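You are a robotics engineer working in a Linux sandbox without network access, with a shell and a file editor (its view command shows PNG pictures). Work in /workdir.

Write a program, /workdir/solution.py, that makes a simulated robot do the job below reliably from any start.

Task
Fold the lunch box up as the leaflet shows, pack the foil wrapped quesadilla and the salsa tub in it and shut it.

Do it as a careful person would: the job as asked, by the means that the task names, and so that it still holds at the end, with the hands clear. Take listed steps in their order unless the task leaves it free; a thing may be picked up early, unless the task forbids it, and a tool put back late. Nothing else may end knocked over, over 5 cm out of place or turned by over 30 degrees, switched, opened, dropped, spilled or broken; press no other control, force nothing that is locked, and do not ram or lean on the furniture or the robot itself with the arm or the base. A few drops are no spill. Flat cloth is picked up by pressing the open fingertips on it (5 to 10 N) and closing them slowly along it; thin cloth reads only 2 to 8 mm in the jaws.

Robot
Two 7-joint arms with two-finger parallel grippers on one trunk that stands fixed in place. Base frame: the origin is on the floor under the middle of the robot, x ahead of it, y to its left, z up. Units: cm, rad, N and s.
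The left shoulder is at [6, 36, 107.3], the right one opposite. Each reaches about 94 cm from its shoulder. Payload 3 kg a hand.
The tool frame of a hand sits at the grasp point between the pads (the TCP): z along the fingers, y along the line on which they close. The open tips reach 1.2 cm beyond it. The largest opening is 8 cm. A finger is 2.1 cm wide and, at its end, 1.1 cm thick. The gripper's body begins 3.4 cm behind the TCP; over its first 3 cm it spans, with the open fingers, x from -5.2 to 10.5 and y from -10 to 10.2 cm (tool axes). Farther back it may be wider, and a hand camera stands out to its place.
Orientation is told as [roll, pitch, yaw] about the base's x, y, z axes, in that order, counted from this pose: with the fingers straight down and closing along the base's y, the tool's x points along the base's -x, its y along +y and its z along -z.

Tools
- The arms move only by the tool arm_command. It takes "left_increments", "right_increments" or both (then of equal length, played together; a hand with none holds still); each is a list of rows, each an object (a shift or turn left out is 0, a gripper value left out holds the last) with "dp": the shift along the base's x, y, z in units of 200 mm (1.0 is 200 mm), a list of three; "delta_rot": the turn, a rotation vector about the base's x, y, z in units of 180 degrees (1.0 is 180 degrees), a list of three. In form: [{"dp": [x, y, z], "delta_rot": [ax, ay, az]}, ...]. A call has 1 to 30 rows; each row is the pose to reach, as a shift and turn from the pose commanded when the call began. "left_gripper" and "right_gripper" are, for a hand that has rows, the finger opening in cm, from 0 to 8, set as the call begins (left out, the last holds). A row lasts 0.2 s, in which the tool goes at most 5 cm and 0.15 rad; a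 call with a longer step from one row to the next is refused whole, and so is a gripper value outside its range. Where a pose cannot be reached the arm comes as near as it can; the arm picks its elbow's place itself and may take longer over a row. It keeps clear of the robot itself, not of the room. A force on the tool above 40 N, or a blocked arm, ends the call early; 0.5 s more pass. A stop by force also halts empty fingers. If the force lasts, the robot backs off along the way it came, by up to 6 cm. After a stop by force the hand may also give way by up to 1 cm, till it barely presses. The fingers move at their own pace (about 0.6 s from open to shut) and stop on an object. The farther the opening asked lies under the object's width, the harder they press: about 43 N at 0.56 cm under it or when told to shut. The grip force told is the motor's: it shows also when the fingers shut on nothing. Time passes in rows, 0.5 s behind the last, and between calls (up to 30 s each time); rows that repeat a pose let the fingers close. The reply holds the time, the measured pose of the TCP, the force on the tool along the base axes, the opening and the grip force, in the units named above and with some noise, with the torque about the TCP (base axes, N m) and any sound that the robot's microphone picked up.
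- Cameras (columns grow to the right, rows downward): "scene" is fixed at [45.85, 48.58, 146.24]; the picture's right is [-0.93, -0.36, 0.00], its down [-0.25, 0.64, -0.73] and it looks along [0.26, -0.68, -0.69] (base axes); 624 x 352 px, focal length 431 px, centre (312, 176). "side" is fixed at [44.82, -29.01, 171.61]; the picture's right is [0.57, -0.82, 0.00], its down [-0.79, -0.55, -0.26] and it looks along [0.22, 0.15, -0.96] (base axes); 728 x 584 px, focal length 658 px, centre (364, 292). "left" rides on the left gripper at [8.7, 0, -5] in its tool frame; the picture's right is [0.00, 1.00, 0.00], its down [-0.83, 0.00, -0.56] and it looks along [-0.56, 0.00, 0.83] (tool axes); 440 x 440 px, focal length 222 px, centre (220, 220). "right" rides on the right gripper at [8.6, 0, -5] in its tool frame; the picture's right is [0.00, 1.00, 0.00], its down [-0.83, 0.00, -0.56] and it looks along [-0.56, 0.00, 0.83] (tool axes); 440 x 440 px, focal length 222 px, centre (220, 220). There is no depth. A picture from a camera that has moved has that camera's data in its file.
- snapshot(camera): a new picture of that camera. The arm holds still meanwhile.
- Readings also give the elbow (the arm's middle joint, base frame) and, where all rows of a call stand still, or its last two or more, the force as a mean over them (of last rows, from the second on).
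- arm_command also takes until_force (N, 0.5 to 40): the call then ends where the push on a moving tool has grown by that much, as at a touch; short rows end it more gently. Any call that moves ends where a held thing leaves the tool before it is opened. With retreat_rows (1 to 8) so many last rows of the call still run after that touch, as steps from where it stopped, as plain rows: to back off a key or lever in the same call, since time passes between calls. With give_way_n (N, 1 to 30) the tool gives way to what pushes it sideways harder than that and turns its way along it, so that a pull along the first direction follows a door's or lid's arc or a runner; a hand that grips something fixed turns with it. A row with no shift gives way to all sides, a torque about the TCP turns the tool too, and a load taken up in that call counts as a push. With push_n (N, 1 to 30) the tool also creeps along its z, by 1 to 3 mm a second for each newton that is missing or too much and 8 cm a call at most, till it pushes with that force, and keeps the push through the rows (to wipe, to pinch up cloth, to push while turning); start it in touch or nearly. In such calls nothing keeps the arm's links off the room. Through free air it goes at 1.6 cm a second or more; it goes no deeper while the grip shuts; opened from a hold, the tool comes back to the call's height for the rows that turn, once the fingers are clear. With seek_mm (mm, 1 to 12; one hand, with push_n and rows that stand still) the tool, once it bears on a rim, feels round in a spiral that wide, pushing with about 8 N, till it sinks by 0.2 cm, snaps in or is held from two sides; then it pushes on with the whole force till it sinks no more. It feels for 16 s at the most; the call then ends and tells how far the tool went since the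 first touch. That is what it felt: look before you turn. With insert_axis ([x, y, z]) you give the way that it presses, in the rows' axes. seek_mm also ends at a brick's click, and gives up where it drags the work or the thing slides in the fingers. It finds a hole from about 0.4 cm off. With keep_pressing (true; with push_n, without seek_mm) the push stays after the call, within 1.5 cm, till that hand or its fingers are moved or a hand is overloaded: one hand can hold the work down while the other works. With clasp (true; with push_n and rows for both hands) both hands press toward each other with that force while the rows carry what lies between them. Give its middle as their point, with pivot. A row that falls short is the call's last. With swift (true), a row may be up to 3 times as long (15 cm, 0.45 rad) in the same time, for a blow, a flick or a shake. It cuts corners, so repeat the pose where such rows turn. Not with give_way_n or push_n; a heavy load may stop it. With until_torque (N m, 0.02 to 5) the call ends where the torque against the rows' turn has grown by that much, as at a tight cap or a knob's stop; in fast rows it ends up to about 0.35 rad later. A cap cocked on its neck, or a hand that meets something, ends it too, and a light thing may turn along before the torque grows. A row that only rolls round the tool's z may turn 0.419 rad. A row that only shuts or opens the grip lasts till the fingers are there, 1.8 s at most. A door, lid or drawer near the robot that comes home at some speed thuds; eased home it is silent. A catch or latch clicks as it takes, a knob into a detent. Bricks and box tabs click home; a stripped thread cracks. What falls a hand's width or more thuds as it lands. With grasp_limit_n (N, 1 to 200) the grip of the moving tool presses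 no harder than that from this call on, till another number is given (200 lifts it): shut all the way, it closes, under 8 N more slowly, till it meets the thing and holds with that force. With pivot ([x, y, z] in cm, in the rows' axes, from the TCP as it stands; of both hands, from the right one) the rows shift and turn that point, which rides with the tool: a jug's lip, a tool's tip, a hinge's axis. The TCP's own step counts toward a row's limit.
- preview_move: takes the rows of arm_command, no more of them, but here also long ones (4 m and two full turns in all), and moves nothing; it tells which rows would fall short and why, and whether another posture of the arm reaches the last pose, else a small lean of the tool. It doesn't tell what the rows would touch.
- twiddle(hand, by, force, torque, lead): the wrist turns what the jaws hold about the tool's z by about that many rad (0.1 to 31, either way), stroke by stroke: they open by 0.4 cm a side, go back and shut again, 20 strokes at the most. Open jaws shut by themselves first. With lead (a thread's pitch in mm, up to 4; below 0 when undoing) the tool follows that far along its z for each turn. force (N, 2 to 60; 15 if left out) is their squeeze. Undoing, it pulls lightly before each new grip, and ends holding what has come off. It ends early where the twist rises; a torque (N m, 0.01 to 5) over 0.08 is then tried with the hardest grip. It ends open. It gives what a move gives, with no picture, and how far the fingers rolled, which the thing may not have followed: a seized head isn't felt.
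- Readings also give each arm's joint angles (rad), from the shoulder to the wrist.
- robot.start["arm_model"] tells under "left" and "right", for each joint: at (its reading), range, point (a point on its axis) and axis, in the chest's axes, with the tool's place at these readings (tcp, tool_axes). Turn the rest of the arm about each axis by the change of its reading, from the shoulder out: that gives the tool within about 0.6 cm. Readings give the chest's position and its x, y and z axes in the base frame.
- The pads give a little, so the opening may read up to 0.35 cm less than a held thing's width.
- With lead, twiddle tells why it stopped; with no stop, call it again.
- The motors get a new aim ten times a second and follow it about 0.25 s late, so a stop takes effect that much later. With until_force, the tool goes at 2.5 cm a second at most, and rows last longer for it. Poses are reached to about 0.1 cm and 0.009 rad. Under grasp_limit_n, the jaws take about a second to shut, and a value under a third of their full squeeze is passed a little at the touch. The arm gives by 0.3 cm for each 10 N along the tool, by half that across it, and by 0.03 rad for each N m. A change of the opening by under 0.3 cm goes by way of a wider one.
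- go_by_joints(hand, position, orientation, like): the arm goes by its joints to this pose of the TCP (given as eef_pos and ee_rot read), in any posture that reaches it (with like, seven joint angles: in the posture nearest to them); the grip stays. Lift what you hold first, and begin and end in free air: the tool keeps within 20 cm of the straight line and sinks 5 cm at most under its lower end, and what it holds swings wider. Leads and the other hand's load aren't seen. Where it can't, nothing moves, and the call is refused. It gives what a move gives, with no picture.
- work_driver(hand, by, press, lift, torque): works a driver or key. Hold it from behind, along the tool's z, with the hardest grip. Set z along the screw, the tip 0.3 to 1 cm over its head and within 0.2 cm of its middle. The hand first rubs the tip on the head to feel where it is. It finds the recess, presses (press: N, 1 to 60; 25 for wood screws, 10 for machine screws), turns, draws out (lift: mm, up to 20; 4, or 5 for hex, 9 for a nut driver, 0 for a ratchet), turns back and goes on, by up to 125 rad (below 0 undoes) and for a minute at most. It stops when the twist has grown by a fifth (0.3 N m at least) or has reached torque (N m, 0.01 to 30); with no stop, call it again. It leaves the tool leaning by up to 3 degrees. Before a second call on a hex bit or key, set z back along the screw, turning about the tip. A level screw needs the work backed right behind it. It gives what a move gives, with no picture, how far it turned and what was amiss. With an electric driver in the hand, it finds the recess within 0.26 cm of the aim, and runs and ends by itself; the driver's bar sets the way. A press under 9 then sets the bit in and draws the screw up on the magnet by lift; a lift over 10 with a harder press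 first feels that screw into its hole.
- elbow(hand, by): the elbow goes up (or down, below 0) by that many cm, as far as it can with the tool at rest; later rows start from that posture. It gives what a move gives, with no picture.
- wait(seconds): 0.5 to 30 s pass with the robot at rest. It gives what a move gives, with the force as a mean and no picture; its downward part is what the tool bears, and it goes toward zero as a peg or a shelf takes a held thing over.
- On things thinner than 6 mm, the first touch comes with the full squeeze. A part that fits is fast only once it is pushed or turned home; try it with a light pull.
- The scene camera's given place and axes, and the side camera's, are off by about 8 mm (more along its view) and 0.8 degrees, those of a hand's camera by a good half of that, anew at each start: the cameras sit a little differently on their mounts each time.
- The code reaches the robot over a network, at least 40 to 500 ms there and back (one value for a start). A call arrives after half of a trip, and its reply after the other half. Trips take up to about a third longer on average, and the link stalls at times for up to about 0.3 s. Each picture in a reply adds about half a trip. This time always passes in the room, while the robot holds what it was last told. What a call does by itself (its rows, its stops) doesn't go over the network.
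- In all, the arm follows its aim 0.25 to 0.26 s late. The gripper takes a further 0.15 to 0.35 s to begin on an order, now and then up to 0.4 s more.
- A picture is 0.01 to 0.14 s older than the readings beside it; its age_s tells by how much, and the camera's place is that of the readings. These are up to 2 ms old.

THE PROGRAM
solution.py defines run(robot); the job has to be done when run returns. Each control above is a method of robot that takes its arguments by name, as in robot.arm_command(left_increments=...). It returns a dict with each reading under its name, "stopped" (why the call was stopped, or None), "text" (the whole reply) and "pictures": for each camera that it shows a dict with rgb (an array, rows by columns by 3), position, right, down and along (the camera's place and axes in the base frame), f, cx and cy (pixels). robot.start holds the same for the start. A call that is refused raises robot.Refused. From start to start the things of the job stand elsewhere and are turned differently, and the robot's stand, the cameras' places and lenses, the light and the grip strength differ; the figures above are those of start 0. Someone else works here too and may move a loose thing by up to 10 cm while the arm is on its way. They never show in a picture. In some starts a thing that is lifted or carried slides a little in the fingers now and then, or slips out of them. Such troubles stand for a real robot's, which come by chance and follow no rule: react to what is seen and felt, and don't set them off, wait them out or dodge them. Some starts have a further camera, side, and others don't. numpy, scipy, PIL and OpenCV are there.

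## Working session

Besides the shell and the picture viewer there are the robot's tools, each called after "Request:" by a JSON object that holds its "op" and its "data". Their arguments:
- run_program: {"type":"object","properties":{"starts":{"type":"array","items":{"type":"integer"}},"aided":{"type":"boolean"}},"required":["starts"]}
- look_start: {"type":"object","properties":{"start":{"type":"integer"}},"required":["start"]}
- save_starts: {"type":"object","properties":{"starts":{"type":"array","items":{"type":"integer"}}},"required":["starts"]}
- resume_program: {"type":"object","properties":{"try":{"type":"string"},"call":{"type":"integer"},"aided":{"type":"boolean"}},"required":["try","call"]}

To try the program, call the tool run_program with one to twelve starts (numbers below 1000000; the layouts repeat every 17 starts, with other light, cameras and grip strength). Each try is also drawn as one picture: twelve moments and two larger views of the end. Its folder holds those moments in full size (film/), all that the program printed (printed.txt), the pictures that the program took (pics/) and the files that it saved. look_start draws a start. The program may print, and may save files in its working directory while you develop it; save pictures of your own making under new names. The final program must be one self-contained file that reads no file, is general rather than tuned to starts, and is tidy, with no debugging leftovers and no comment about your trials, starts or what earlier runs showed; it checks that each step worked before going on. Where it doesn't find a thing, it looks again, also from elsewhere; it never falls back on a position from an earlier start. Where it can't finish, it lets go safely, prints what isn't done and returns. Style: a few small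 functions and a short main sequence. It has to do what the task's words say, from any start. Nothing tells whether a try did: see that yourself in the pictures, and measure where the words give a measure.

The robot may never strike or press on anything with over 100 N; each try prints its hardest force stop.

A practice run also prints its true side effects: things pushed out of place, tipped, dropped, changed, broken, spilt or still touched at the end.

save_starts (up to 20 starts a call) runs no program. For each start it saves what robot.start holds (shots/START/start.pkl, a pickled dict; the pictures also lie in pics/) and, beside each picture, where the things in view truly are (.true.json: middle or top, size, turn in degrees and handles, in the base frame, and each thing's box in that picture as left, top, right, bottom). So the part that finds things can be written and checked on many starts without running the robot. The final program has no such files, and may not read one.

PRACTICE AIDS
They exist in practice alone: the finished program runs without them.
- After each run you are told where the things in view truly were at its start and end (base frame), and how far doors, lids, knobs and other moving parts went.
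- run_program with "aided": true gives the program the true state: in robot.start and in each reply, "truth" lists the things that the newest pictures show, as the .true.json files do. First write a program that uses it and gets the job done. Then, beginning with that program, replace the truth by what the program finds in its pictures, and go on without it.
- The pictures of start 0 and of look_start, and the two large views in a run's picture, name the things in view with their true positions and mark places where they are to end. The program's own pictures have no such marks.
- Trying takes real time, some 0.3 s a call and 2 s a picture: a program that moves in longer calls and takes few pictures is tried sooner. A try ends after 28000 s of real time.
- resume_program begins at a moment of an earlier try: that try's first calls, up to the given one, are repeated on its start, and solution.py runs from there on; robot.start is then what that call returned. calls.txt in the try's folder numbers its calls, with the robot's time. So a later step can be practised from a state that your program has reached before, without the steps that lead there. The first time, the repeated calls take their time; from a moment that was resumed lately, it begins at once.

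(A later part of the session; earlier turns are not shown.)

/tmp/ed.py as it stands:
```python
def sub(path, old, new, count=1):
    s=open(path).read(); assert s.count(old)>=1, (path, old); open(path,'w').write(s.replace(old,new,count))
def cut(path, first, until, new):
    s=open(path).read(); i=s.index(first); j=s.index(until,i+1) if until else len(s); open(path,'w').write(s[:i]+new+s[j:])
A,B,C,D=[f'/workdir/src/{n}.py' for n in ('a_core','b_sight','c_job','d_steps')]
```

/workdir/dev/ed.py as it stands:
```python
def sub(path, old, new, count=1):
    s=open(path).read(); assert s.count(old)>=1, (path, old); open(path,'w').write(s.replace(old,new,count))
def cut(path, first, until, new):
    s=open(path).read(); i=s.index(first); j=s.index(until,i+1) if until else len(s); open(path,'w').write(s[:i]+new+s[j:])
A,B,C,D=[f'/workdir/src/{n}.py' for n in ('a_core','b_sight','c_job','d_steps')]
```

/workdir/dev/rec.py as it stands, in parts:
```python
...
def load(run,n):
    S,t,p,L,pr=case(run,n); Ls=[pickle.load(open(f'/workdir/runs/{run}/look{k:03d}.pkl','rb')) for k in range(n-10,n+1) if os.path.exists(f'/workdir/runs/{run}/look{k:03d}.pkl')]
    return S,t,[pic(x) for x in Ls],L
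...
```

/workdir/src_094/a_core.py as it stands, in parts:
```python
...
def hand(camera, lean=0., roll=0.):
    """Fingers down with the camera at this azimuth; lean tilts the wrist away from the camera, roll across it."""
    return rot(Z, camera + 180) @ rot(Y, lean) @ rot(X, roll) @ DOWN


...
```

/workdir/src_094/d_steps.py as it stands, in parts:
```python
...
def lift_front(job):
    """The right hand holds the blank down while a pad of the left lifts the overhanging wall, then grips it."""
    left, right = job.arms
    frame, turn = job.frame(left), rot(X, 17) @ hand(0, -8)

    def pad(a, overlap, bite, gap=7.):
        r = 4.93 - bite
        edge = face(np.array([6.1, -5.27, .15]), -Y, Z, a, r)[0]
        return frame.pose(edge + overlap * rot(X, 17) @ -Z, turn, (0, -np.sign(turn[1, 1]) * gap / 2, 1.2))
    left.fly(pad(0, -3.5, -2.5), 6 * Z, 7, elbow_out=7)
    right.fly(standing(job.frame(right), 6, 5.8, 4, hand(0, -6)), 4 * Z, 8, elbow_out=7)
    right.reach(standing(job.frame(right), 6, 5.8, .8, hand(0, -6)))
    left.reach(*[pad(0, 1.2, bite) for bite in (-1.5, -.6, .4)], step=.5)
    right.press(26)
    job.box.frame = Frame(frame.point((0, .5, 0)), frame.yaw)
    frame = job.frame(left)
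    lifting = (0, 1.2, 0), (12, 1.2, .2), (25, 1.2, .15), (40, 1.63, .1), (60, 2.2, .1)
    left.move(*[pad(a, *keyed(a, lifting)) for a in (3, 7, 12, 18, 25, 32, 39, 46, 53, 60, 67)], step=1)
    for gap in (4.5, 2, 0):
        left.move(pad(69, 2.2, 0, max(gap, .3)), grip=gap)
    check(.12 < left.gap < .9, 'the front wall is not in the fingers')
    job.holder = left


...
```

```bash
cd /workdir; python3 - <<'E'
exec(open('/workdir/dev/ed.py').read())
sub(D,"hand(0, -6)), 4 * Z, 8, elbow_out=7)","hand(0, -6)), 4 * Z, 8, elbow_out=None)")
E
for s in 12 7 0 3; do V=1 python3 dev/m2.py $s 3 3 | grep -E "lift_front:1[0-9]|raise_front:(9|10|11|12|13)|arms" | cut -c1-230 | awk '!seen[$1]++ || /arms/'; done; python3 - <<'E'
import pickle,glob
for f in sorted(glob.glob('/workdir/runs/094_start46/look1[01]*.pkl'))[:1]:
    print(f, pickle.load(open(f,'rb'))['reply'].keys())
E
```

```text
       lift_front:10<raise_front:4 ar r [ 44.  -24.   98.2] q[ 0.3 -0.3  0.   2.7  0.   0.8 -1.3] 19.1 -48.4
       lift_front:11<raise_front:4 ar r [ 43.  -15.1  76.1] q[ 0.2  0.4  0.3  2.6 -0.   0.1 -1.1] 6.3 -41.5
       lift_front:12<raise_front:4 ar l [30.8 -2.7 75. ] q[ 0.5  0.5  0.4  2.4 -1.8  0.3  0.9] 6.2 -41.5
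       lift_front:13<raise_front:4 ar r [ 43.  -15.1  75.1] q[ 0.2  0.4  0.2  2.6 -0.1  0.1 -1.1] 6.0 -41.4
       lift_front:17<raise_front:4 ar l [34.  -2.7 78.6] q[ 0.4  0.4  0.4  2.4 -1.6  0.3  0.7] 4.2 -40.6
       lift_front:19<raise_front:4 ar l [33.  -2.7 78.4] q[ 0.4  0.4  0.4  2.4 -1.6  0.3  0.7] 4.4 -40.6
       lift_off:1<raise_front:9 ar r [ 43.  -15.1  75.5] q[ 0.2  0.4  0.2  2.6 -0.1  0.1 -1.1] 5.1 -41.2
       raise_front:10 ar r [ 46.1 -20.4  77. ] q[ 0.4  0.5 -0.1  2.2  0.3  0.9  0.1] 8.2 -42.7
       stand_on:1<raise_front:11 ar r [ 46.1 -20.4  76.3] q[ 0.4  0.5 -0.1  2.2  0.3  0.9  0.1] 11.7 -38.8
       stand_on:2<raise_front:11 ar r [ 46.1 -20.4  75.5] q[ 0.4  0.5 -0.1  2.2  0.3  0.9  0.1] 11.2 -38.8
       raise_front:12 ar l [31.7 -2.7 81.4] q[ 0.5  0.3  0.4  2.5 -1.6  0.3  0.8] 4.0 -38.4
       lift_off:1<raise_front:13 ar r [ 46.1 -20.4  75.9] q[ 0.4  0.5 -0.1  2.2  0.3  0.9  0.1] 8.8 -38.7
    12 lift_front:11<raise_front:4 j6=0.08;
       lift_front:10<raise_front:4 ar r [ 44.  -24.   98.2] q[ 0.3 -0.3  0.   2.7  0.   0.8 -1.3] 20.1 -48.4
       lift_front:11<raise_front:4 ar r [ 38.  -15.1  76.1] q[ 0.2  0.4  0.3  2.8 -0.  -0.  -1.1] 6.7 -40.6
       lift_front:12<raise_front:4 ar l [25.8 -2.7 75. ] q[ 0.5  0.5  0.4  2.5 -1.8  0.4  1.1] 6.6 -40.6
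       lift_front:13<raise_front:4 ar r [ 38.  -15.1  75.1] q[ 0.3  0.4  0.2  2.7 -0.  -0.  -1.1] 6.3 -40.5
       lift_front:17<raise_front:4 ar l [29.  -2.7 78.6] q[ 0.5  0.4  0.4  2.5 -1.6  0.3  0.8] 4.5 -39.5
       lift_front:19<raise_front:4 ar l [28.  -2.7 78.4] q[ 0.5  0.4  0.4  2.5 -1.7  0.3  0.9] 4.7 -39.5
       lift_off:1<raise_front:9 ar r [ 38.  -15.1  75.5] q[ 0.3  0.4  0.2  2.7 -0.  -0.  -1.1] 5.4 -40.3
       raise_front:10 ar r [ 41.1 -20.4  77. ] q[ 0.5  0.4 -0.1  2.4  0.3  0.9  0.1] 8.4 -42.1
       stand_on:1<raise_front:11 ar r [ 41.1 -20.4  76.3] q[ 0.5  0.4 -0.1  2.4  0.3  0.8  0.1] 11.6 -38.6
       stand_on:2<raise_front:11 ar r [ 41.1 -20.4  75.5] q[ 0.5  0.5 -0.1  2.4  0.3  0.8  0.1] 11.1 -38.5
       raise_front:12 ar l [26.7 -2.7 81.4] q[ 0.5  0.3  0.5  2.6 -1.6  0.3  0.9] 3.9 -38.0
       lift_off:1<raise_front:13 ar r [ 41.1 -20.4  75.9] q[ 0.5  0.4 -0.1  2.4  0.3  0.8  0.1] 8.8 -38.5
    7 lift_front:10<raise_front:4 j6=0.08;
       lift_front:10<raise_front:4 ar r [ 49.2 -24.   98.2] q[ 0.3 -0.2 -0.   2.5 -0.   0.8 -1.3] 16.9 -47.0
       lift_front:11<raise_front:4 ar r [ 53.  -15.1  76.1] q[ 0.2  0.5  0.2  2.3 -0.   0.3 -1.2] 5.4 -42.0
       lift_front:12<raise_front:4 ar l [40.8 -2.7 75. ] q[ 0.4  0.6  0.3  2.2 -1.6  0.2  0.6] 5.4 -42.0
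       lift_front:13<raise_front:4 ar r [ 53.  -15.1  75.1] q[ 0.2  0.6  0.2  2.3 -0.   0.2 -1.2] 5.1 -41.9
       lift_front:17<raise_front:4 ar l [44.  -2.7 78.6] q[ 0.3  0.6  0.3  2.2 -1.4  0.2  0.3] 3.0 -41.5
       lift_front:19<raise_front:4 ar l [43.  -2.7 78.4] q[ 0.4  0.5  0.3  2.3 -1.4  0.2  0.4] 3.3 -41.5
       lift_off:1<raise_front:9 ar r [ 53.  -15.1  75.5] q[ 0.2  0.5  0.2  2.3 -0.   0.2 -1.2] 4.1 -41.8
       raise_front:10 ar r [ 56.1 -20.4  77. ] q[ 0.4  0.7 -0.2  1.9  0.3  1.1  0.1] 7.5 -42.7
       stand_on:1<raise_front:11 ar r [ 56.1 -20.4  76.3] q[ 0.4  0.7 -0.2  1.8  0.3  1.1  0.1] 11.6 -38.2
       stand_on:2<raise_front:11 ar r [ 56.1 -20.4  75.5] q[ 0.4  0.7 -0.2  1.8  0.3  1.1  0.1] 11.1 -38.1
       raise_front:12 ar l [41.7 -2.7 81.4] q[ 0.4  0.4  0.3  2.3 -1.5  0.2  0.5] 3.9 -37.9
       lift_off:1<raise_front:13 ar r [ 56.1 -20.4  75.9] q[ 0.4  0.7 -0.2  1.8  0.3  1.1  0.1] 8.8 -38.1
    0 lift_front:17<raise_front:4 arms=3.0 l7 fork;
    0 lift_front:19<raise_front:4 arms=3.3 l7 fork;
       lift_front:10<raise_front:4 ar r [ 44.2 -24.   98.2] q[ 0.3 -0.3 -0.   2.7 -0.   0.8 -1.3] 17.1 -48.3
       lift_front:11<raise_front:4 ar r [ 48.  -15.1  76.1] q[ 0.2  0.5  0.2  2.5 -0.   0.2 -1.2] 5.8 -41.8
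       lift_front:12<raise_front:4 ar l [35.8 -2.7 75. ] q[ 0.4  0.6  0.3  2.3 -1.7  0.3  0.8] 5.7 -41.8
       lift_front:13<raise_front:4 ar r [ 48.  -15.1  75.1] q[ 0.2  0.5  0.2  2.5 -0.   0.1 -1.1] 5.5 -41.8
       lift_front:17<raise_front:4 ar l [39.  -2.7 78.6] q[ 0.4  0.5  0.4  2.3 -1.5  0.2  0.5] 3.5 -41.2
       lift_front:19<raise_front:4 ar l [38.  -2.7 78.4] q[ 0.4  0.5  0.4  2.3 -1.5  0.2  0.6] 3.8 -41.2
       lift_off:1<raise_front:9 ar r [ 48.  -15.1  75.5] q[ 0.2  0.5  0.2  2.5 -0.   0.2 -1.2] 4.5 -41.7
       raise_front:10 ar r [ 51.1 -20.4  77. ] q[ 0.4  0.6 -0.1  2.1  0.3  1.   0.1] 7.8 -42.8
       stand_on:1<raise_front:11 ar r [ 51.1 -20.4  76.3] q[ 0.4  0.6 -0.1  2.   0.3  1.   0.1] 11.6 -38.5
       stand_on:2<raise_front:11 ar r [ 51.1 -20.4  75.5] q[ 0.4  0.6 -0.1  2.   0.3  1.   0.1] 11.1 -38.4
       raise_front:12 ar l [36.7 -2.7 81.4] q[ 0.4  0.4  0.3  2.4 -1.5  0.3  0.6] 3.9 -38.1
       lift_off:1<raise_front:13 ar r [ 51.1 -20.4  75.9] q[ 0.4  0.6 -0.1  2.   0.3  1.   0.1] 8.8 -38.4
    3 lift_front:13<raise_front:4 j6=0.12;
    3 lift_front:17<raise_front:4 arms=3.5 l7 fork;
/workdir/runs/094_start46/look114.pkl dict_keys(['stopped', 'time_s', 'left_eef_pos', 'left_ee_rot', 'left_contact_force', 'left_wrist_torque', 'left_finger_gap', 'left_grasp_force', 'left_joint angles', 'left_elbow', 'right_eef_pos', 'right_ee_rot', 'right_contact_force', 'right_wrist_torque', 'right_finger_gap', 'right_grasp_force', 'right_joint angles', 'right_elbow', 'chest position', 'chest axes', 'arm_model', "left joints allow a turn about the tool's z of", "right joints allow a turn about the tool's z of", 'taken', 'left_mean force', 'right_mean force', 'stopped in row 6 (right hand)', 'stops so far', 'stopped in row 3 (right hand)', 'left hand out of reach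, approached as far as the arm can'])
```

```bash
cd /workdir; ls; wc -l src/*.py; cat src/a_core.py
```

```text
__pycache__
dev
lg.sh
mk.sh
mk2.sh
mkd.sh
ov.sh
pics
res.sh
runs
shots
solution.py
src
src_086
src_089
src_090
src_091
src_092
src_094
st.sh
start0
  250 src/a_core.py
  237 src/b_sight.py
   80 src/c_job.py
  728 src/d_steps.py
  113 src/probe.py
    5 src/x1.py
    9 src/x2.py
 1422 total
"""Folds the flat lunch box up, packs the quesadilla and the salsa tub in it and shuts it.

Lengths are in cm, angles in degrees. Places on the box are given as (u, v, w): from the middle of its floor
toward the working arm's own side, toward the lid, and up. So one routine serves either arm.
"""
import re
from contextlib import suppress
from itertools import product

import cv2
import numpy as np
from scipy.optimize import least_squares
from scipy.spatial.transform import Rotation

X, Y, Z = np.eye(3)
DOWN = np.diag([-1., 1., -1.])


class Failed(Exception):
    """A step did not do what it should."""


def check(ok, problem):
    if not ok:
        raise Failed(problem)


# ---------------------------------------------------------------- geometry

def sind(a):
    return np.sin(np.radians(a))


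def cosd(a):
    return np.cos(np.radians(a))


def wrap(a):
    return (a + 180) % 360 - 180


def rot(axis, a):
    return Rotation.from_rotvec(np.radians(a) * axis).as_matrix()


def turn_between(start, end):
    return Rotation.from_matrix(end @ start.T).as_rotvec()


def hand(camera, lean=0., roll=0.):
    """Fingers down with the camera at this azimuth; lean tilts the wrist away from the camera, roll across it."""
    return rot(Z, camera + 180) @ rot(Y, lean) @ rot(X, roll) @ DOWN


def keyed(a, table):
    """The table's other columns, interpolated at a in its first."""
    first, *others = np.transpose(table)
    return [np.interp(a, first, column) for column in others]


class Frame:
    """A place and a turn on the table; with side -1 it is mirrored, for the left arm."""

    def __init__(self, origin, yaw, side=1):
        self.origin, self.yaw, self.side = np.array(origin, float), yaw, side
        self.axes = rot(Z, yaw) @ np.diag([side, 1, 1])

    def of(self, arm):
        return Frame(self.origin, self.yaw, arm.side)

    def point(self, local):
        return self.origin + np.asarray(local, float) @ self.axes.T

    def local(self, point):
        return (point - self.origin) @ self.axes

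    def pose(self, local, turn, tool_point=(0, 0, 1.2)):
        """The tool pose that puts a point of the tool, by default the middle of its tips, at this place."""
        turn = self.axes @ turn
        return self.point(local) - turn @ tool_point, turn @ np.diag([1, self.side, 1])

    def offset(self, pose, by):
        return pose[0] + self.axes @ by, pose[1]


# ---------------------------------------------------------------- arms

def rows_through(start, paths, step, turn):
    """Cuts the arms' paths into rows of poses that are at most step and turn apart."""
    rows = [start]
    for goals in zip(*paths):
        legs = [(p, R, q - p, turn_between(R, S)) for (p, R), (q, S) in zip(rows[-1], goals)]
        count = max(max(1, np.linalg.norm(d) / step, np.linalg.norm(r) / turn) for _, _, d, r in legs)
        for f in np.linspace(0, 1, int(np.ceil(count)) + 1)[1:]:
            rows.append([(p + f * d, Rotation.from_rotvec(f * r).as_matrix() @ R) for p, R, d, r in legs])
    return rows[1:]


class Rig:
    """The robot, its last reply and the clicks that it has heard."""

    def __init__(self, robot):
        self.robot, self.reply, self.clicks = robot, robot.start, 0
        self.left, self.right = self.arms = Arm(self, 'left', -1), Arm(self, 'right', 1)
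        self.left.other, self.right.other = self.right, self.left

    def call(self, control, **arguments):
        try:
            self.reply = {**self.reply, 'stopped': None, 'text': '', **getattr(self.robot, control)(**arguments)}
        except self.robot.Refused as refusal:
            raise Failed(f'the robot refused: {refusal}')
        self.clicks += ' '.join(re.findall('heard.*', self.reply['text'])).count('click')
        if self.reply['stopped']:
            for arm in self.arms:
                arm.aim = arm.pose
        return self.reply['stopped']

    def play(self, paths, step=4.5, turn=.14, **options):
        """Moves arms together along lists of poses. A thing leaving the fingers only interrupts the move."""
        rows = rows_through([arm.aim for arm in paths], paths.values(), step, turn)
        while rows:
            part = rows[:30]
            for arm, poses in zip(paths, zip(*part)):
                p, R = arm.aim
                options[arm.name + '_increments'] = [
                    dict(dp=((q - p) / 20).tolist(), delta_rot=(turn_between(R, S) / np.pi).tolist()) for q, S in poses]
                arm.aim = poses[-1]
            stopped = self.call('arm_command', **options)
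            check(not stopped or 'left the tool' in stopped, stopped)
            rows = rows[int(re.search(r'\d+', stopped)[0]) - 1 if stopped else 30:]
            if stopped:
                rows = rows_through([arm.aim for arm in paths], zip(*rows), step, turn)
        for arm in paths:
            miss = np.linalg.norm(arm.pose[0] - arm.aim[0])
            short = miss > 2 and 'push_n' not in options
            if short or 'push_n' in options or (miss > .4 and np.linalg.norm(arm.force) < 3):
                arm.find_aim()
            check(not short, f'the {arm.name} arm fell short')


class Arm:
    def __init__(self, rig, name, side):
        self.rig, self.name, self.side = rig, name, side
        self.aim = self.pose

    def reading(self, name):
        return np.array(self.rig.reply[f'{self.name}_{name}'], float)

    @property
    def pose(self):
        return self.reading('eef_pos'), Rotation.from_euler('xyz', self.reading('ee_rot')).as_matrix() @ DOWN

    @property
    def force(self):
        return self.reading('contact_force')

    @property
    def gap(self):
        return float(self.reading('finger_gap'))

    def find_aim(self):
        """The motors aim at the measured pose, less what the arm gives under its load."""
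        p, R = self.pose
        self.aim = p - R @ (self.force @ R * [.015, .015, .03]), R

    def move(self, *path, grip=None, **options):
        if grip is not None:
            options[self.name + '_gripper'] = min(grip, 8)
        self.rig.play({self: path}, **options)

    def stay(self, rows=2, **options):
        self.move(*[self.aim] * rows, **options)

    def shift(self, by, **options):
        self.move((self.aim[0] + by, self.aim[1]), **options)

    def reach(self, *path, **options):
        """Moves, then takes out the error that is left."""
        self.move(*path, **options)
        if np.linalg.norm(self.pose[0] - path[-1][0]) > .07:
            self.aim = self.pose
            self.move(path[-1])

    def feel(self, *path):
        """Goes slowly along a path. Tells whether it got to the end without meeting anything."""
        with suppress(Failed):
            self.move(*path, step=.35, until_force=5)
            return True

    def chain(self, angles):
        """The tool's place and axes, and the places of the joints, at these joint angles."""
        start = self.rig.robot.start
        model, place, turn, joints = start['arm_model'][self.name], np.array(start['chest position']), np.eye(3), []
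        for axis, point, a in zip(np.array(model['axis']), model['point'], angles - model['at']):
            joints.append(place + turn @ point)
            turn = turn @ rot(axis, np.degrees(a))
            place = joints[-1] - turn @ point
        return place + turn @ model['tcp'], turn @ np.transpose(model['tool_axes']), joints

    def posture(self, pose, elbow_out, twist):
        """Joint angles for a pose, with the elbow that far outside the upright plane through shoulder and tool.

        The forearm's twist is near the given one, or with None for the elbow just that.
        """
        (p, R), k = pose, -self.side
        low, high = np.transpose(self.rig.robot.start['arm_model'][self.name]['range'])
        shoulder = self.chain(low)[2][1]
        bearing = np.arctan2(p[1] - shoulder[1], p[0] - shoulder[0])
        roll = (k * (np.arctan2(R[1, 0], R[0, 0]) - bearing) + np.pi - 2.35) % (2 * np.pi) - 3.93
        usual = np.array([-k * bearing, .3, 0, 2.2, twist, .6, roll - twist])
        outward = k * np.array([-np.sin(bearing), np.cos(bearing), 0])

        def misfit(angles):
            place, axes, joints = self.chain(angles)
            swivel = angles[4] - usual[4] if elbow_out is None else .2 * ((joints[3] - shoulder) @ outward - elbow_out)
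            return np.r_[place - p, 20 * turn_between(R, axes), swivel, .05 * (angles - usual)]
        first = np.clip(usual, low + .1, high - .1)
        return least_squares(misfit, first, bounds=(low + .05, high - .05), xtol=1e-4, ftol=1e-4).x

    def fly(self, pose, via=0 * Z, grip=None, elbow_out=0., twist=0., rise=True):
        """Goes by the joints to a place off the pose, in a posture fit for the work there, and straight on to it."""
        over = pose[0] + via
        if rise and self.aim[0][2] < over[2] - .5:
            self.shift((over[2] - self.aim[0][2]) * Z)
        if grip is not None and abs(self.gap - grip) > .3:
            self.stay(grip=grip)
        stopped = self.rig.call('go_by_joints', hand=self.name, position=over.tolist(),
                                orientation=Rotation.from_matrix(pose[1] @ DOWN).as_euler('xyz').tolist(),
                                like=self.posture(pose, elbow_out, twist).tolist())
        self.aim = self.pose
        check(not stopped, stopped)
        if via.any():
            self.move(pose)

    def press(self, newtons):
        """From 5 mm above the card, presses on it with this force and none sideways."""
        self.shift(-(.5 + newtons / 50) * Z, step=.2)
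        for _ in range(3):
            error = self.force - newtons * Z
            if np.abs(error).max() < 2.2:
                break
            self.move(*[(self.aim[0] + np.clip(error / [50, 50, 32], -.4, .4), self.aim[1])] * 3)

    def bear_down(self, newtons):
        """Presses straight down and keeps that up till the hand is moved again."""
        self.stay(8, push_n=newtons, insert_axis=[0, 0, -1], keep_pressing=True)

    def let_go(self, back=6., gap=2.5):
        self.stay(grip=gap, grasp_limit_n=200)
        self.shift(-back * self.aim[1][:, 2])
```

```bash
cd /workdir; cat src/b_sight.py
```

```text
# ---------------------------------------------------------------- shapes

def mirrored(half):
    return half + [(-u, v) for u, v in half[::-1]]


def lunch_box():
    """Each panel's parent, a point and the direction of its crease, its outline in the flat blank and its faces."""
    panels = {
        'floor': (None, (0, 0), X, mirrored([(8.33, -5.27), (8.33, 5.27)])),
        'front': ('floor', (0, -5.27), -X, mirrored([(8, -10.25), (8, -5.27)])),
        'back': ('floor', (0, 5.27), X, mirrored([(8, 5.27), (8, 10.33)])),
        'lid': ('back', (0, 10.33), X, mirrored([(7.2, 10.33), (7.2, 20.5)])),
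        'tuck': ('lid', (0, 20.5), X, mirrored([(6.7, 20.5), (6.7, 23.2), (6.1, 24.45), (4.8, 25)]))}
    ear = [(8, 5.55), (12.5, 5.55), (12.87, 5.95), (12.87, 8.55), (10.4, 10.05), (8, 10.2)]
    for side, k in (('left ', -1), ('right ', 1)):
        for name, parent, crease, outline in (
                ('side', 'floor', 8.33, [(8.33, -5.4), (13.43, -5.4), (13.43, 5.4), (8.33, 5.4)]),
                ('rim', side + 'side', 13.43, [(13.43, -5.05), (14.11, -5.05), (14.11, 5.05), (13.43, 5.05)]),
                ('inner', side + 'rim', 14.11, [(14.11, -5.05), (19.15, -4.7), (19.15, 4.7), (14.11, 5.05)]),
                ('front ear', 'front', 8, [(u, -v) for u, v in ear]),
                ('back ear', 'back', 8, ear),
                ('wing', 'lid', 7.2, [(7.2, 10.55), (8.65, 10.95), (10.1, 12.65), (11.4, 15), (11.4, 18.55), (7.2, 19.9)])):
            panels[side + name] = (parent, (k * crease, 0), -k * Y, [(k * u, v) for u, v in outline])
    return {name: (*panel, (0, .3)) for name, panel in panels.items()}


def lying(outline, faces):
    return {'floor': (None, (0, 0), X, outline, faces)}


class Thing:
    """A thing of convex panels, where it is believed to be and how far each crease is folded."""

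    def __init__(self, name, panels, frame=None):
        self.name, self.panels, self.frame = name, panels, frame
        self.folds, self.height = dict.fromkeys(panels, 0.), panels['floor'][-1][1]

    def corners(self, frame, folds):
        """For each panel, the corners of its two faces."""
        placed, result = {None: (frame.origin, frame.axes)}, []
        for name, (parent, crease, axis, outline, faces) in self.panels.items():
            (p, R), turn, pivot = placed[parent], rot(axis, folds[name]), np.array([*crease, .15])
            p, R = placed[name] = p + R @ (pivot - turn @ pivot), R @ turn
            result.append(p + np.array([[(u, v, w) for u, v in outline] for w in faces]) @ R.T)
        return result


TUB = lying([(2.1 * cosd(a), 2.1 * sind(a)) for a in range(0, 360, 20)], (1.7, 2))
QUESADILLA = lying([(4.4 * cosd(a), 4.6 * sind(a) - 2.3) for a in range(0, 181, 20)], (1.3, 1.7))


# ---------------------------------------------------------------- sight

class Picture:
    """A hand camera's picture as warmth: 1 on the table's wood, 0 on white card or foil."""

    def __init__(self, data, camera, gap=0.):
        self.camera, self.gap, self.place, self.focal = camera, gap, np.array(data['position']), data['f']
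        self.axes = np.array([data['right'], data['down'], data['along']])
        self.centre = np.array([data['cx'], data['cy']]) - .5
        red, _, blue = cv2.split(np.log(cv2.GaussianBlur(np.float32(data['rgb']), (0, 0), .7) + 6))
        self.colour = red - blue

    def pixels(self, points, error):
        """Projects points; error is the camera's shift and small turn on its mount."""
        seen = (points - self.place) @ self.axes.T
        seen = seen + error[:3] + np.cross(np.radians(error[3:]), seen)
        return self.centre + self.focal * seen[..., :2] / np.maximum(seen[..., 2:], .1)

    def warmth(self, pixels, wood):
        """NaN outside the picture and where the hand's own fingers may be."""
        x, y = np.float32(np.moveaxis(pixels, -1, 0))
        colour = cv2.remap(self.colour, x, y, cv2.INTER_LINEAR)
        aside = abs(x - self.centre[0])
        lowest = self.centre[1] + self.focal * np.where(aside < .043 * self.gap * self.focal, .75, .3)
        inside = (aside < self.centre[0] - 1) & (y > 1) & (y < lowest)
        return np.where(inside, 1 + (colour - wood) / .4, np.nan)


def like_wood(warmth):
    return 1.5 - 2.5 * abs(warmth - 1)


class Sight:
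    """Finds things by their outlines against the wood, and learns how the cameras sit on the hands."""

    CELL = .4

    def __init__(self):
        self.error = dict(left=np.zeros(6), right=np.zeros(6))
        self.wood, self.table = {}, 74.
        self.xs, self.ys = np.arange(10, 100, self.CELL), np.arange(-80, 45, self.CELL)

    def learn_wood(self, pictures):
        for camera in self.error:
            colours = np.array([p.colour[:len(p.colour) * 2 // 3] for p in pictures if p.camera == camera])
            counts, bins = np.histogram(colours, 50, (.2, .7))
            peak = bins[np.convolve(counts, np.ones(9), 'same').argmax()]
            self.wood[camera] = np.median(colours[abs(colours - peak) < .1])

    def map(self, pictures, height, measure):
        """A measure of the warmth all over a level plane, averaged over the pictures with the nearest foremost."""
        grid = np.stack(np.broadcast_arrays(self.xs[:, None], self.ys, self.table + height), -1)
        warmth = np.array([p.warmth(p.pixels(grid, self.error[p.camera]), self.wood[p.camera]) for p in pictures])
        weights = np.isfinite(warmth) * [(np.linalg.norm(grid - p.place, axis=2) / 40) ** -6 for p in pictures]
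        return np.float32(np.nansum(weights * measure(warmth).clip(0, 1), 0) / (weights.sum(0) + 1e-3))

    def table_sides(self, pictures):
        """The x of the table's front edge and the y of its right end."""
        bare = self.map(pictures, 0, like_wood)
        rise = np.r_[-np.ones(5), np.ones(5)]
        front = np.correlate(bare[:, abs(self.ys) < 35].mean(1), rise, 'same')[self.xs < 55].argmax()
        right = np.correlate(bare[front:front + 75].mean(0), rise, 'same')[self.ys < -35].argmax()
        return self.xs[front] - self.CELL / 2, self.ys[right] - self.CELL / 2

    def search(self, thing, pictures, yaws, blocked=()):
        """The best match of the thing's footprint on the whole table, as score and frame."""
        pale = self.map(pictures, thing.height, lambda warmth: 1.5 - 2 * warmth)
        for outline in blocked:
            cv2.fillConvexPoly(pale, self.cells(outline), 0, shift=4)
        best, half = (-1, None), 70 if len(thing.panels) > 1 else 20
        for yaw in yaws:
            inside = np.zeros((2 * half + 1,) * 2, np.float32)
            for corners in thing.corners(Frame((0, 0, 0), yaw), thing.folds):
                if corners[..., 2].max() < 2.5:
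                    cv2.fillConvexPoly(inside, self.cells(corners[0], -half * self.CELL), 1, shift=4)
            ring = cv2.dilate(inside, cv2.getStructuringElement(cv2.MORPH_ELLIPSE, (5, 5))) - inside
            score = cv2.filter2D(pale, -1, inside / inside.sum() - ring / ring.sum())
            i, j = np.unravel_index(score.argmax(), score.shape)
            if score[i, j] > best[0]:
                best = score[i, j], Frame((self.xs[i], self.ys[j], self.table), yaw)
        return best

    def fills_outline(self, thing, picture):
        """Tells whether the top of a lying thing shows pale all over where it is believed to be."""
        top = thing.corners(thing.frame, thing.folds)[0][1]
        points = top.mean(0) + np.linspace(.4, .9, 6)[:, None, None] * (top - top.mean(0))
        warmth = picture.warmth(picture.pixels(points, self.error[picture.camera]), self.wood[picture.camera])
        return (warmth < .6).sum() > .85 * np.isfinite(warmth).sum()

    def cells(self, points, corner=None):
        return np.int32(16 * (points[:, :2] - (corner or (self.xs[0], self.ys[0])))[:, ::-1] / self.CELL)

    def edges(self, corners, picture, reach):
        """Pairs points on the expected outline with the nearest change from card to wood across it."""
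        polygons = [picture.pixels(c, self.error[picture.camera]).clip(-3000, 3000) for c in corners]
        covered, samples, first = np.zeros(picture.colour.shape, np.uint8), [], 0
        for solid, polygon in zip(corners, polygons):
            cv2.fillConvexPoly(covered, cv2.convexHull(np.int32(16 * polygon.reshape(-1, 2))), 1, shift=4)
            count = solid.shape[1]
            for a, b in zip(range(count), np.roll(range(count), -1)):
                along = polygon[1, b] - polygon[1, a]
                normal = np.array([along[1], -along[0]]) / (np.linalg.norm(along) + 1e-9)
                normal *= np.sign(normal @ (polygon[1, a] - polygon[1].mean(0)))
                face = first + count * int(normal @ (polygon[1, a] - polygon[0, a]) > 0)
                number = 1 + int(min(np.linalg.norm(solid[0, b] - solid[0, a]) / .6, np.linalg.norm(along) / 3))
                samples += [(face + a, face + b, (i + .5) / number, *normal) for i in range(number)]
            first += 2 * count
        samples = np.reshape(samples, (-1, 5))
        at, normals = picture.pixels(on_edges(corners, samples), self.error[picture.camera]), samples[:, 3:]
        offsets = np.arange(-reach - 2, reach + 2.1, .5)
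        lines = np.float32(at[:, None] + normals[:, None] * offsets[:, None])
        profile = picture.warmth(lines, self.wood[picture.camera]).clip(-.4, 1.2)
        hidden = cv2.remap(covered, lines[..., 0], lines[..., 1], cv2.INTER_NEAREST)[:, abs(offsets - 3) < 1.1].any(1)
        visible = ~hidden & np.isfinite(profile[:, abs(offsets) < 3]).all(1)
        rise = np.nan_to_num(np.diff(profile))
        step = cv2.filter2D(rise, -1, np.array([[.3, .7, 1, 1, 1, 1, 1, .7, .3]]), borderType=cv2.BORDER_CONSTANT)
        middles = offsets[1:] - .25
        peak = (step - .15 * abs(middles) / reach).argmax(1)
        weights = np.maximum(rise, 0) * (abs(middles - middles[peak, None]) < 2.1) + 1e-9
        found = visible & (step[np.arange(len(peak)), peak] > .28)
        targets = (at * normals).sum(1) + weights @ middles / weights.sum(1)
        return samples[found], targets[found], visible.sum()

    def fit(self, thing, pictures, creases=(), reaches=(16, 8, 4, 3), calibrate=False):
        """Moves the thing and these creases onto the pictured outline. Returns the share of it that matches."""
        frame, folds = thing.frame, thing.folds
        first = np.r_[frame.origin[:2], frame.yaw, [folds[c] for c in creases]]
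        doubt = np.r_[3, 3, 10, [15] * len(creases)]
        if calibrate:
            first, doubt = np.r_[first, np.zeros(12)], np.r_[doubt, [.35] * 12]

        def place(x):
            if calibrate:
                self.error = dict(left=x[-12:-6], right=x[-6:])
            thing.frame, thing.folds = Frame((*x[:2], self.table), x[2]), {**folds, **dict(zip(creases, x[3:]))}
            return thing.corners(thing.frame, thing.folds)

        def misfit(x):
            corners = place(x)
            errors = [(p.pixels(on_edges(corners, samples), self.error[p.camera]) * samples[:, 3:]).sum(1) - targets
                      for p, (samples, targets, _) in zip(pictures, pairs)]
            return np.concatenate(errors + [(x - first) / doubt])
        x = first
        for reach in reaches:
            corners = place(x)
            pairs = [self.edges(corners, p, reach) for p in pictures]
            x = least_squares(misfit, x, loss='cauchy', f_scale=reach / 4, x_scale=doubt, max_nfev=8).x
            x = x.clip(first - 4 * doubt, first + 4 * doubt)
        slack = np.repeat([1 + .15 * p.focal / np.linalg.norm(p.place - frame.origin) for p in pictures],
                          [len(samples) for samples, _, _ in pairs])
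        return (abs(misfit(x)[:-len(x)]) < slack).sum() / (6 + sum(visible for _, _, visible in pairs))

    def best_fit(self, thing, pictures, creases, guesses):
        """Fits the thing from each guess at its frame and folds, till one matches well. The first wins a near tie."""
        results = []
        for thing.frame, thing.folds in guesses:
            results.append((self.fit(thing, pictures, creases) + .03 * (not results), thing.frame, thing.folds))
            if results[-1][0] > .87:
                break
        match, thing.frame, thing.folds = max(results, key=lambda result: result[0])
        return match

    def find_again(self, thing, pictures, creases):
        """Tries other angles for these creases, then other places up to 10 cm away. Tells whether it found the thing."""
        frame, folds = thing.frame, thing.folds
        shifts = sorted(product(range(-8, 9, 4), range(-8, 9, 4), [0]), key=np.linalg.norm)
        places = [Frame(frame.origin + shift, frame.yaw + turn) for turn in (0, -20, 20) for shift in shifts]
        for tried in (places[:1], places):
            self.best_fit(thing, pictures[-2:], (), [(place, folds) for place in tried])
            for crease in creases:
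                guesses = [(thing.frame, {**thing.folds, crease: a}) for a in (thing.folds[crease], 10, 35, 60, 85)]
                match = self.best_fit(thing, pictures, [crease], guesses)
            if match > .6:
                return True
        thing.frame, thing.folds = frame, folds
        return False


def on_edges(corners, samples):
    """The points that samples name by two corners and a fraction of the way between them."""
    points = np.vstack([c.reshape(-1, 3) for c in corners])
    start, end = points[samples[:, :2].T.astype(int)]
    return start + samples[:, 2:3] * (end - start)
```

```bash
cd /workdir; cat src/c_job.py
```

```text
# ---------------------------------------------------------------- keeping track of things

class Job(Rig):
    """The robot with what it knows of the table, the box and the food, and what each hand holds."""

    def __init__(self, robot):
        super().__init__(robot)
        self.sight, self.box = Sight(), Thing('lunch box', lunch_box())
        self.quesadilla, self.tub = self.food = Thing('quesadilla', QUESADILLA), Thing('salsa tub', TUB)
        self.pictures, self.packed = [], []
        self.holder = self.grip = self.carried = self.edge = self.right_end = None

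    def call(self, control, **arguments):
        stopped = super().call(control, **arguments)
        if self.holder and (self.holder.gap < .12 or f'{self.holder.name} hand): the held thing left' in (stopped or '')):
            self.holder = self.grip = None
            raise Failed('the box slipped out')
        return stopped

    def at(self, x, y):
        """The frame of a box that stands there, square to the robot."""
        return Frame((x, y, self.sight.table), -90)

    def frame(self, arm):
        return self.box.frame.of(arm)

    def snap(self, *arms, gap=0.):
        pictures = []
        for arm in arms:
            self.call('snapshot', camera=arm.name)
            pictures.append(Picture(self.reply['pictures'][arm.name], arm.name, gap))
        return pictures

    def survey(self):
        """Pictures the table all round from above."""
        def pose(arm, camera):
            return self.at(50, -10).of(arm).pose((19, 0, 28), hand(camera))
        for arm in self.arms:
            arm.fly(pose(arm, 270), grip=8)
        self.pictures = []
        for camera in (200, 270, 450, 360):
            self.play({arm: [pose(arm, 360), pose(arm, camera)] if camera == 450 else [pose(arm, camera)]
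                       for arm in self.arms})
            self.pictures += self.snap(*self.arms)

    def find_box(self, pictures, creases=(), spread=40, **options):
        box = self.box
        yaws = np.arange(-spread, spread, 4) + (box.frame.yaw if box.frame else 0)
        box.frame = self.sight.search(box, pictures, yaws)[1]
        check(self.sight.fit(box, pictures, creases, **options) > .5, 'the box is not in sight')

    def find_food(self, food, pictures):
        """Searches all of the table that the right arm serves, except where the box is."""
        blocked = [c[0] for c in self.box.corners(self.box.frame, self.box.folds) if c[..., 2].min() < self.sight.table + 1]
        blocked.append(np.array([(0, 10), (120, 10), (120, 60), (0, 60)]))
        yaws, before = range(0, 360, 10) if food is self.quesadilla else [0], food.frame
        for _ in range(3):
            score, food.frame = self.sight.search(food, pictures, yaws, blocked)
            if score > .55 and self.sight.fit(food, pictures, reaches=(8, 5, 4)) > .55:
                return
            blocked.append(food.corners(food.frame, food.folds)[0][0])
        food.frame = before
        raise Failed(f'the {food.name} is not in sight')

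    def park(self, arm):
        arm.fly(self.at(52, -10).of(arm).pose((23, 0, 23), hand(0)))

    def view(self, arm, u=15., rise=True):
        x, y, _ = self.box.frame.origin
        arm.fly(self.at(np.clip(x + 2, 44, 56), y).of(arm).pose((u, 0, 23), hand(0)), elbow_out=1 - arm.side, rise=rise)

    def look(self, arm, expected=None, fly=True):
        """Measures where the box is, and the creases for which an angle is expected."""
        if fly:
            self.view(arm)
        self.box.folds.update(expected or {})
        check(self.sight.fit(self.box, self.snap(arm), list(expected or ())) > .5, 'the box is not as expected')
        return self.frame(arm)
```

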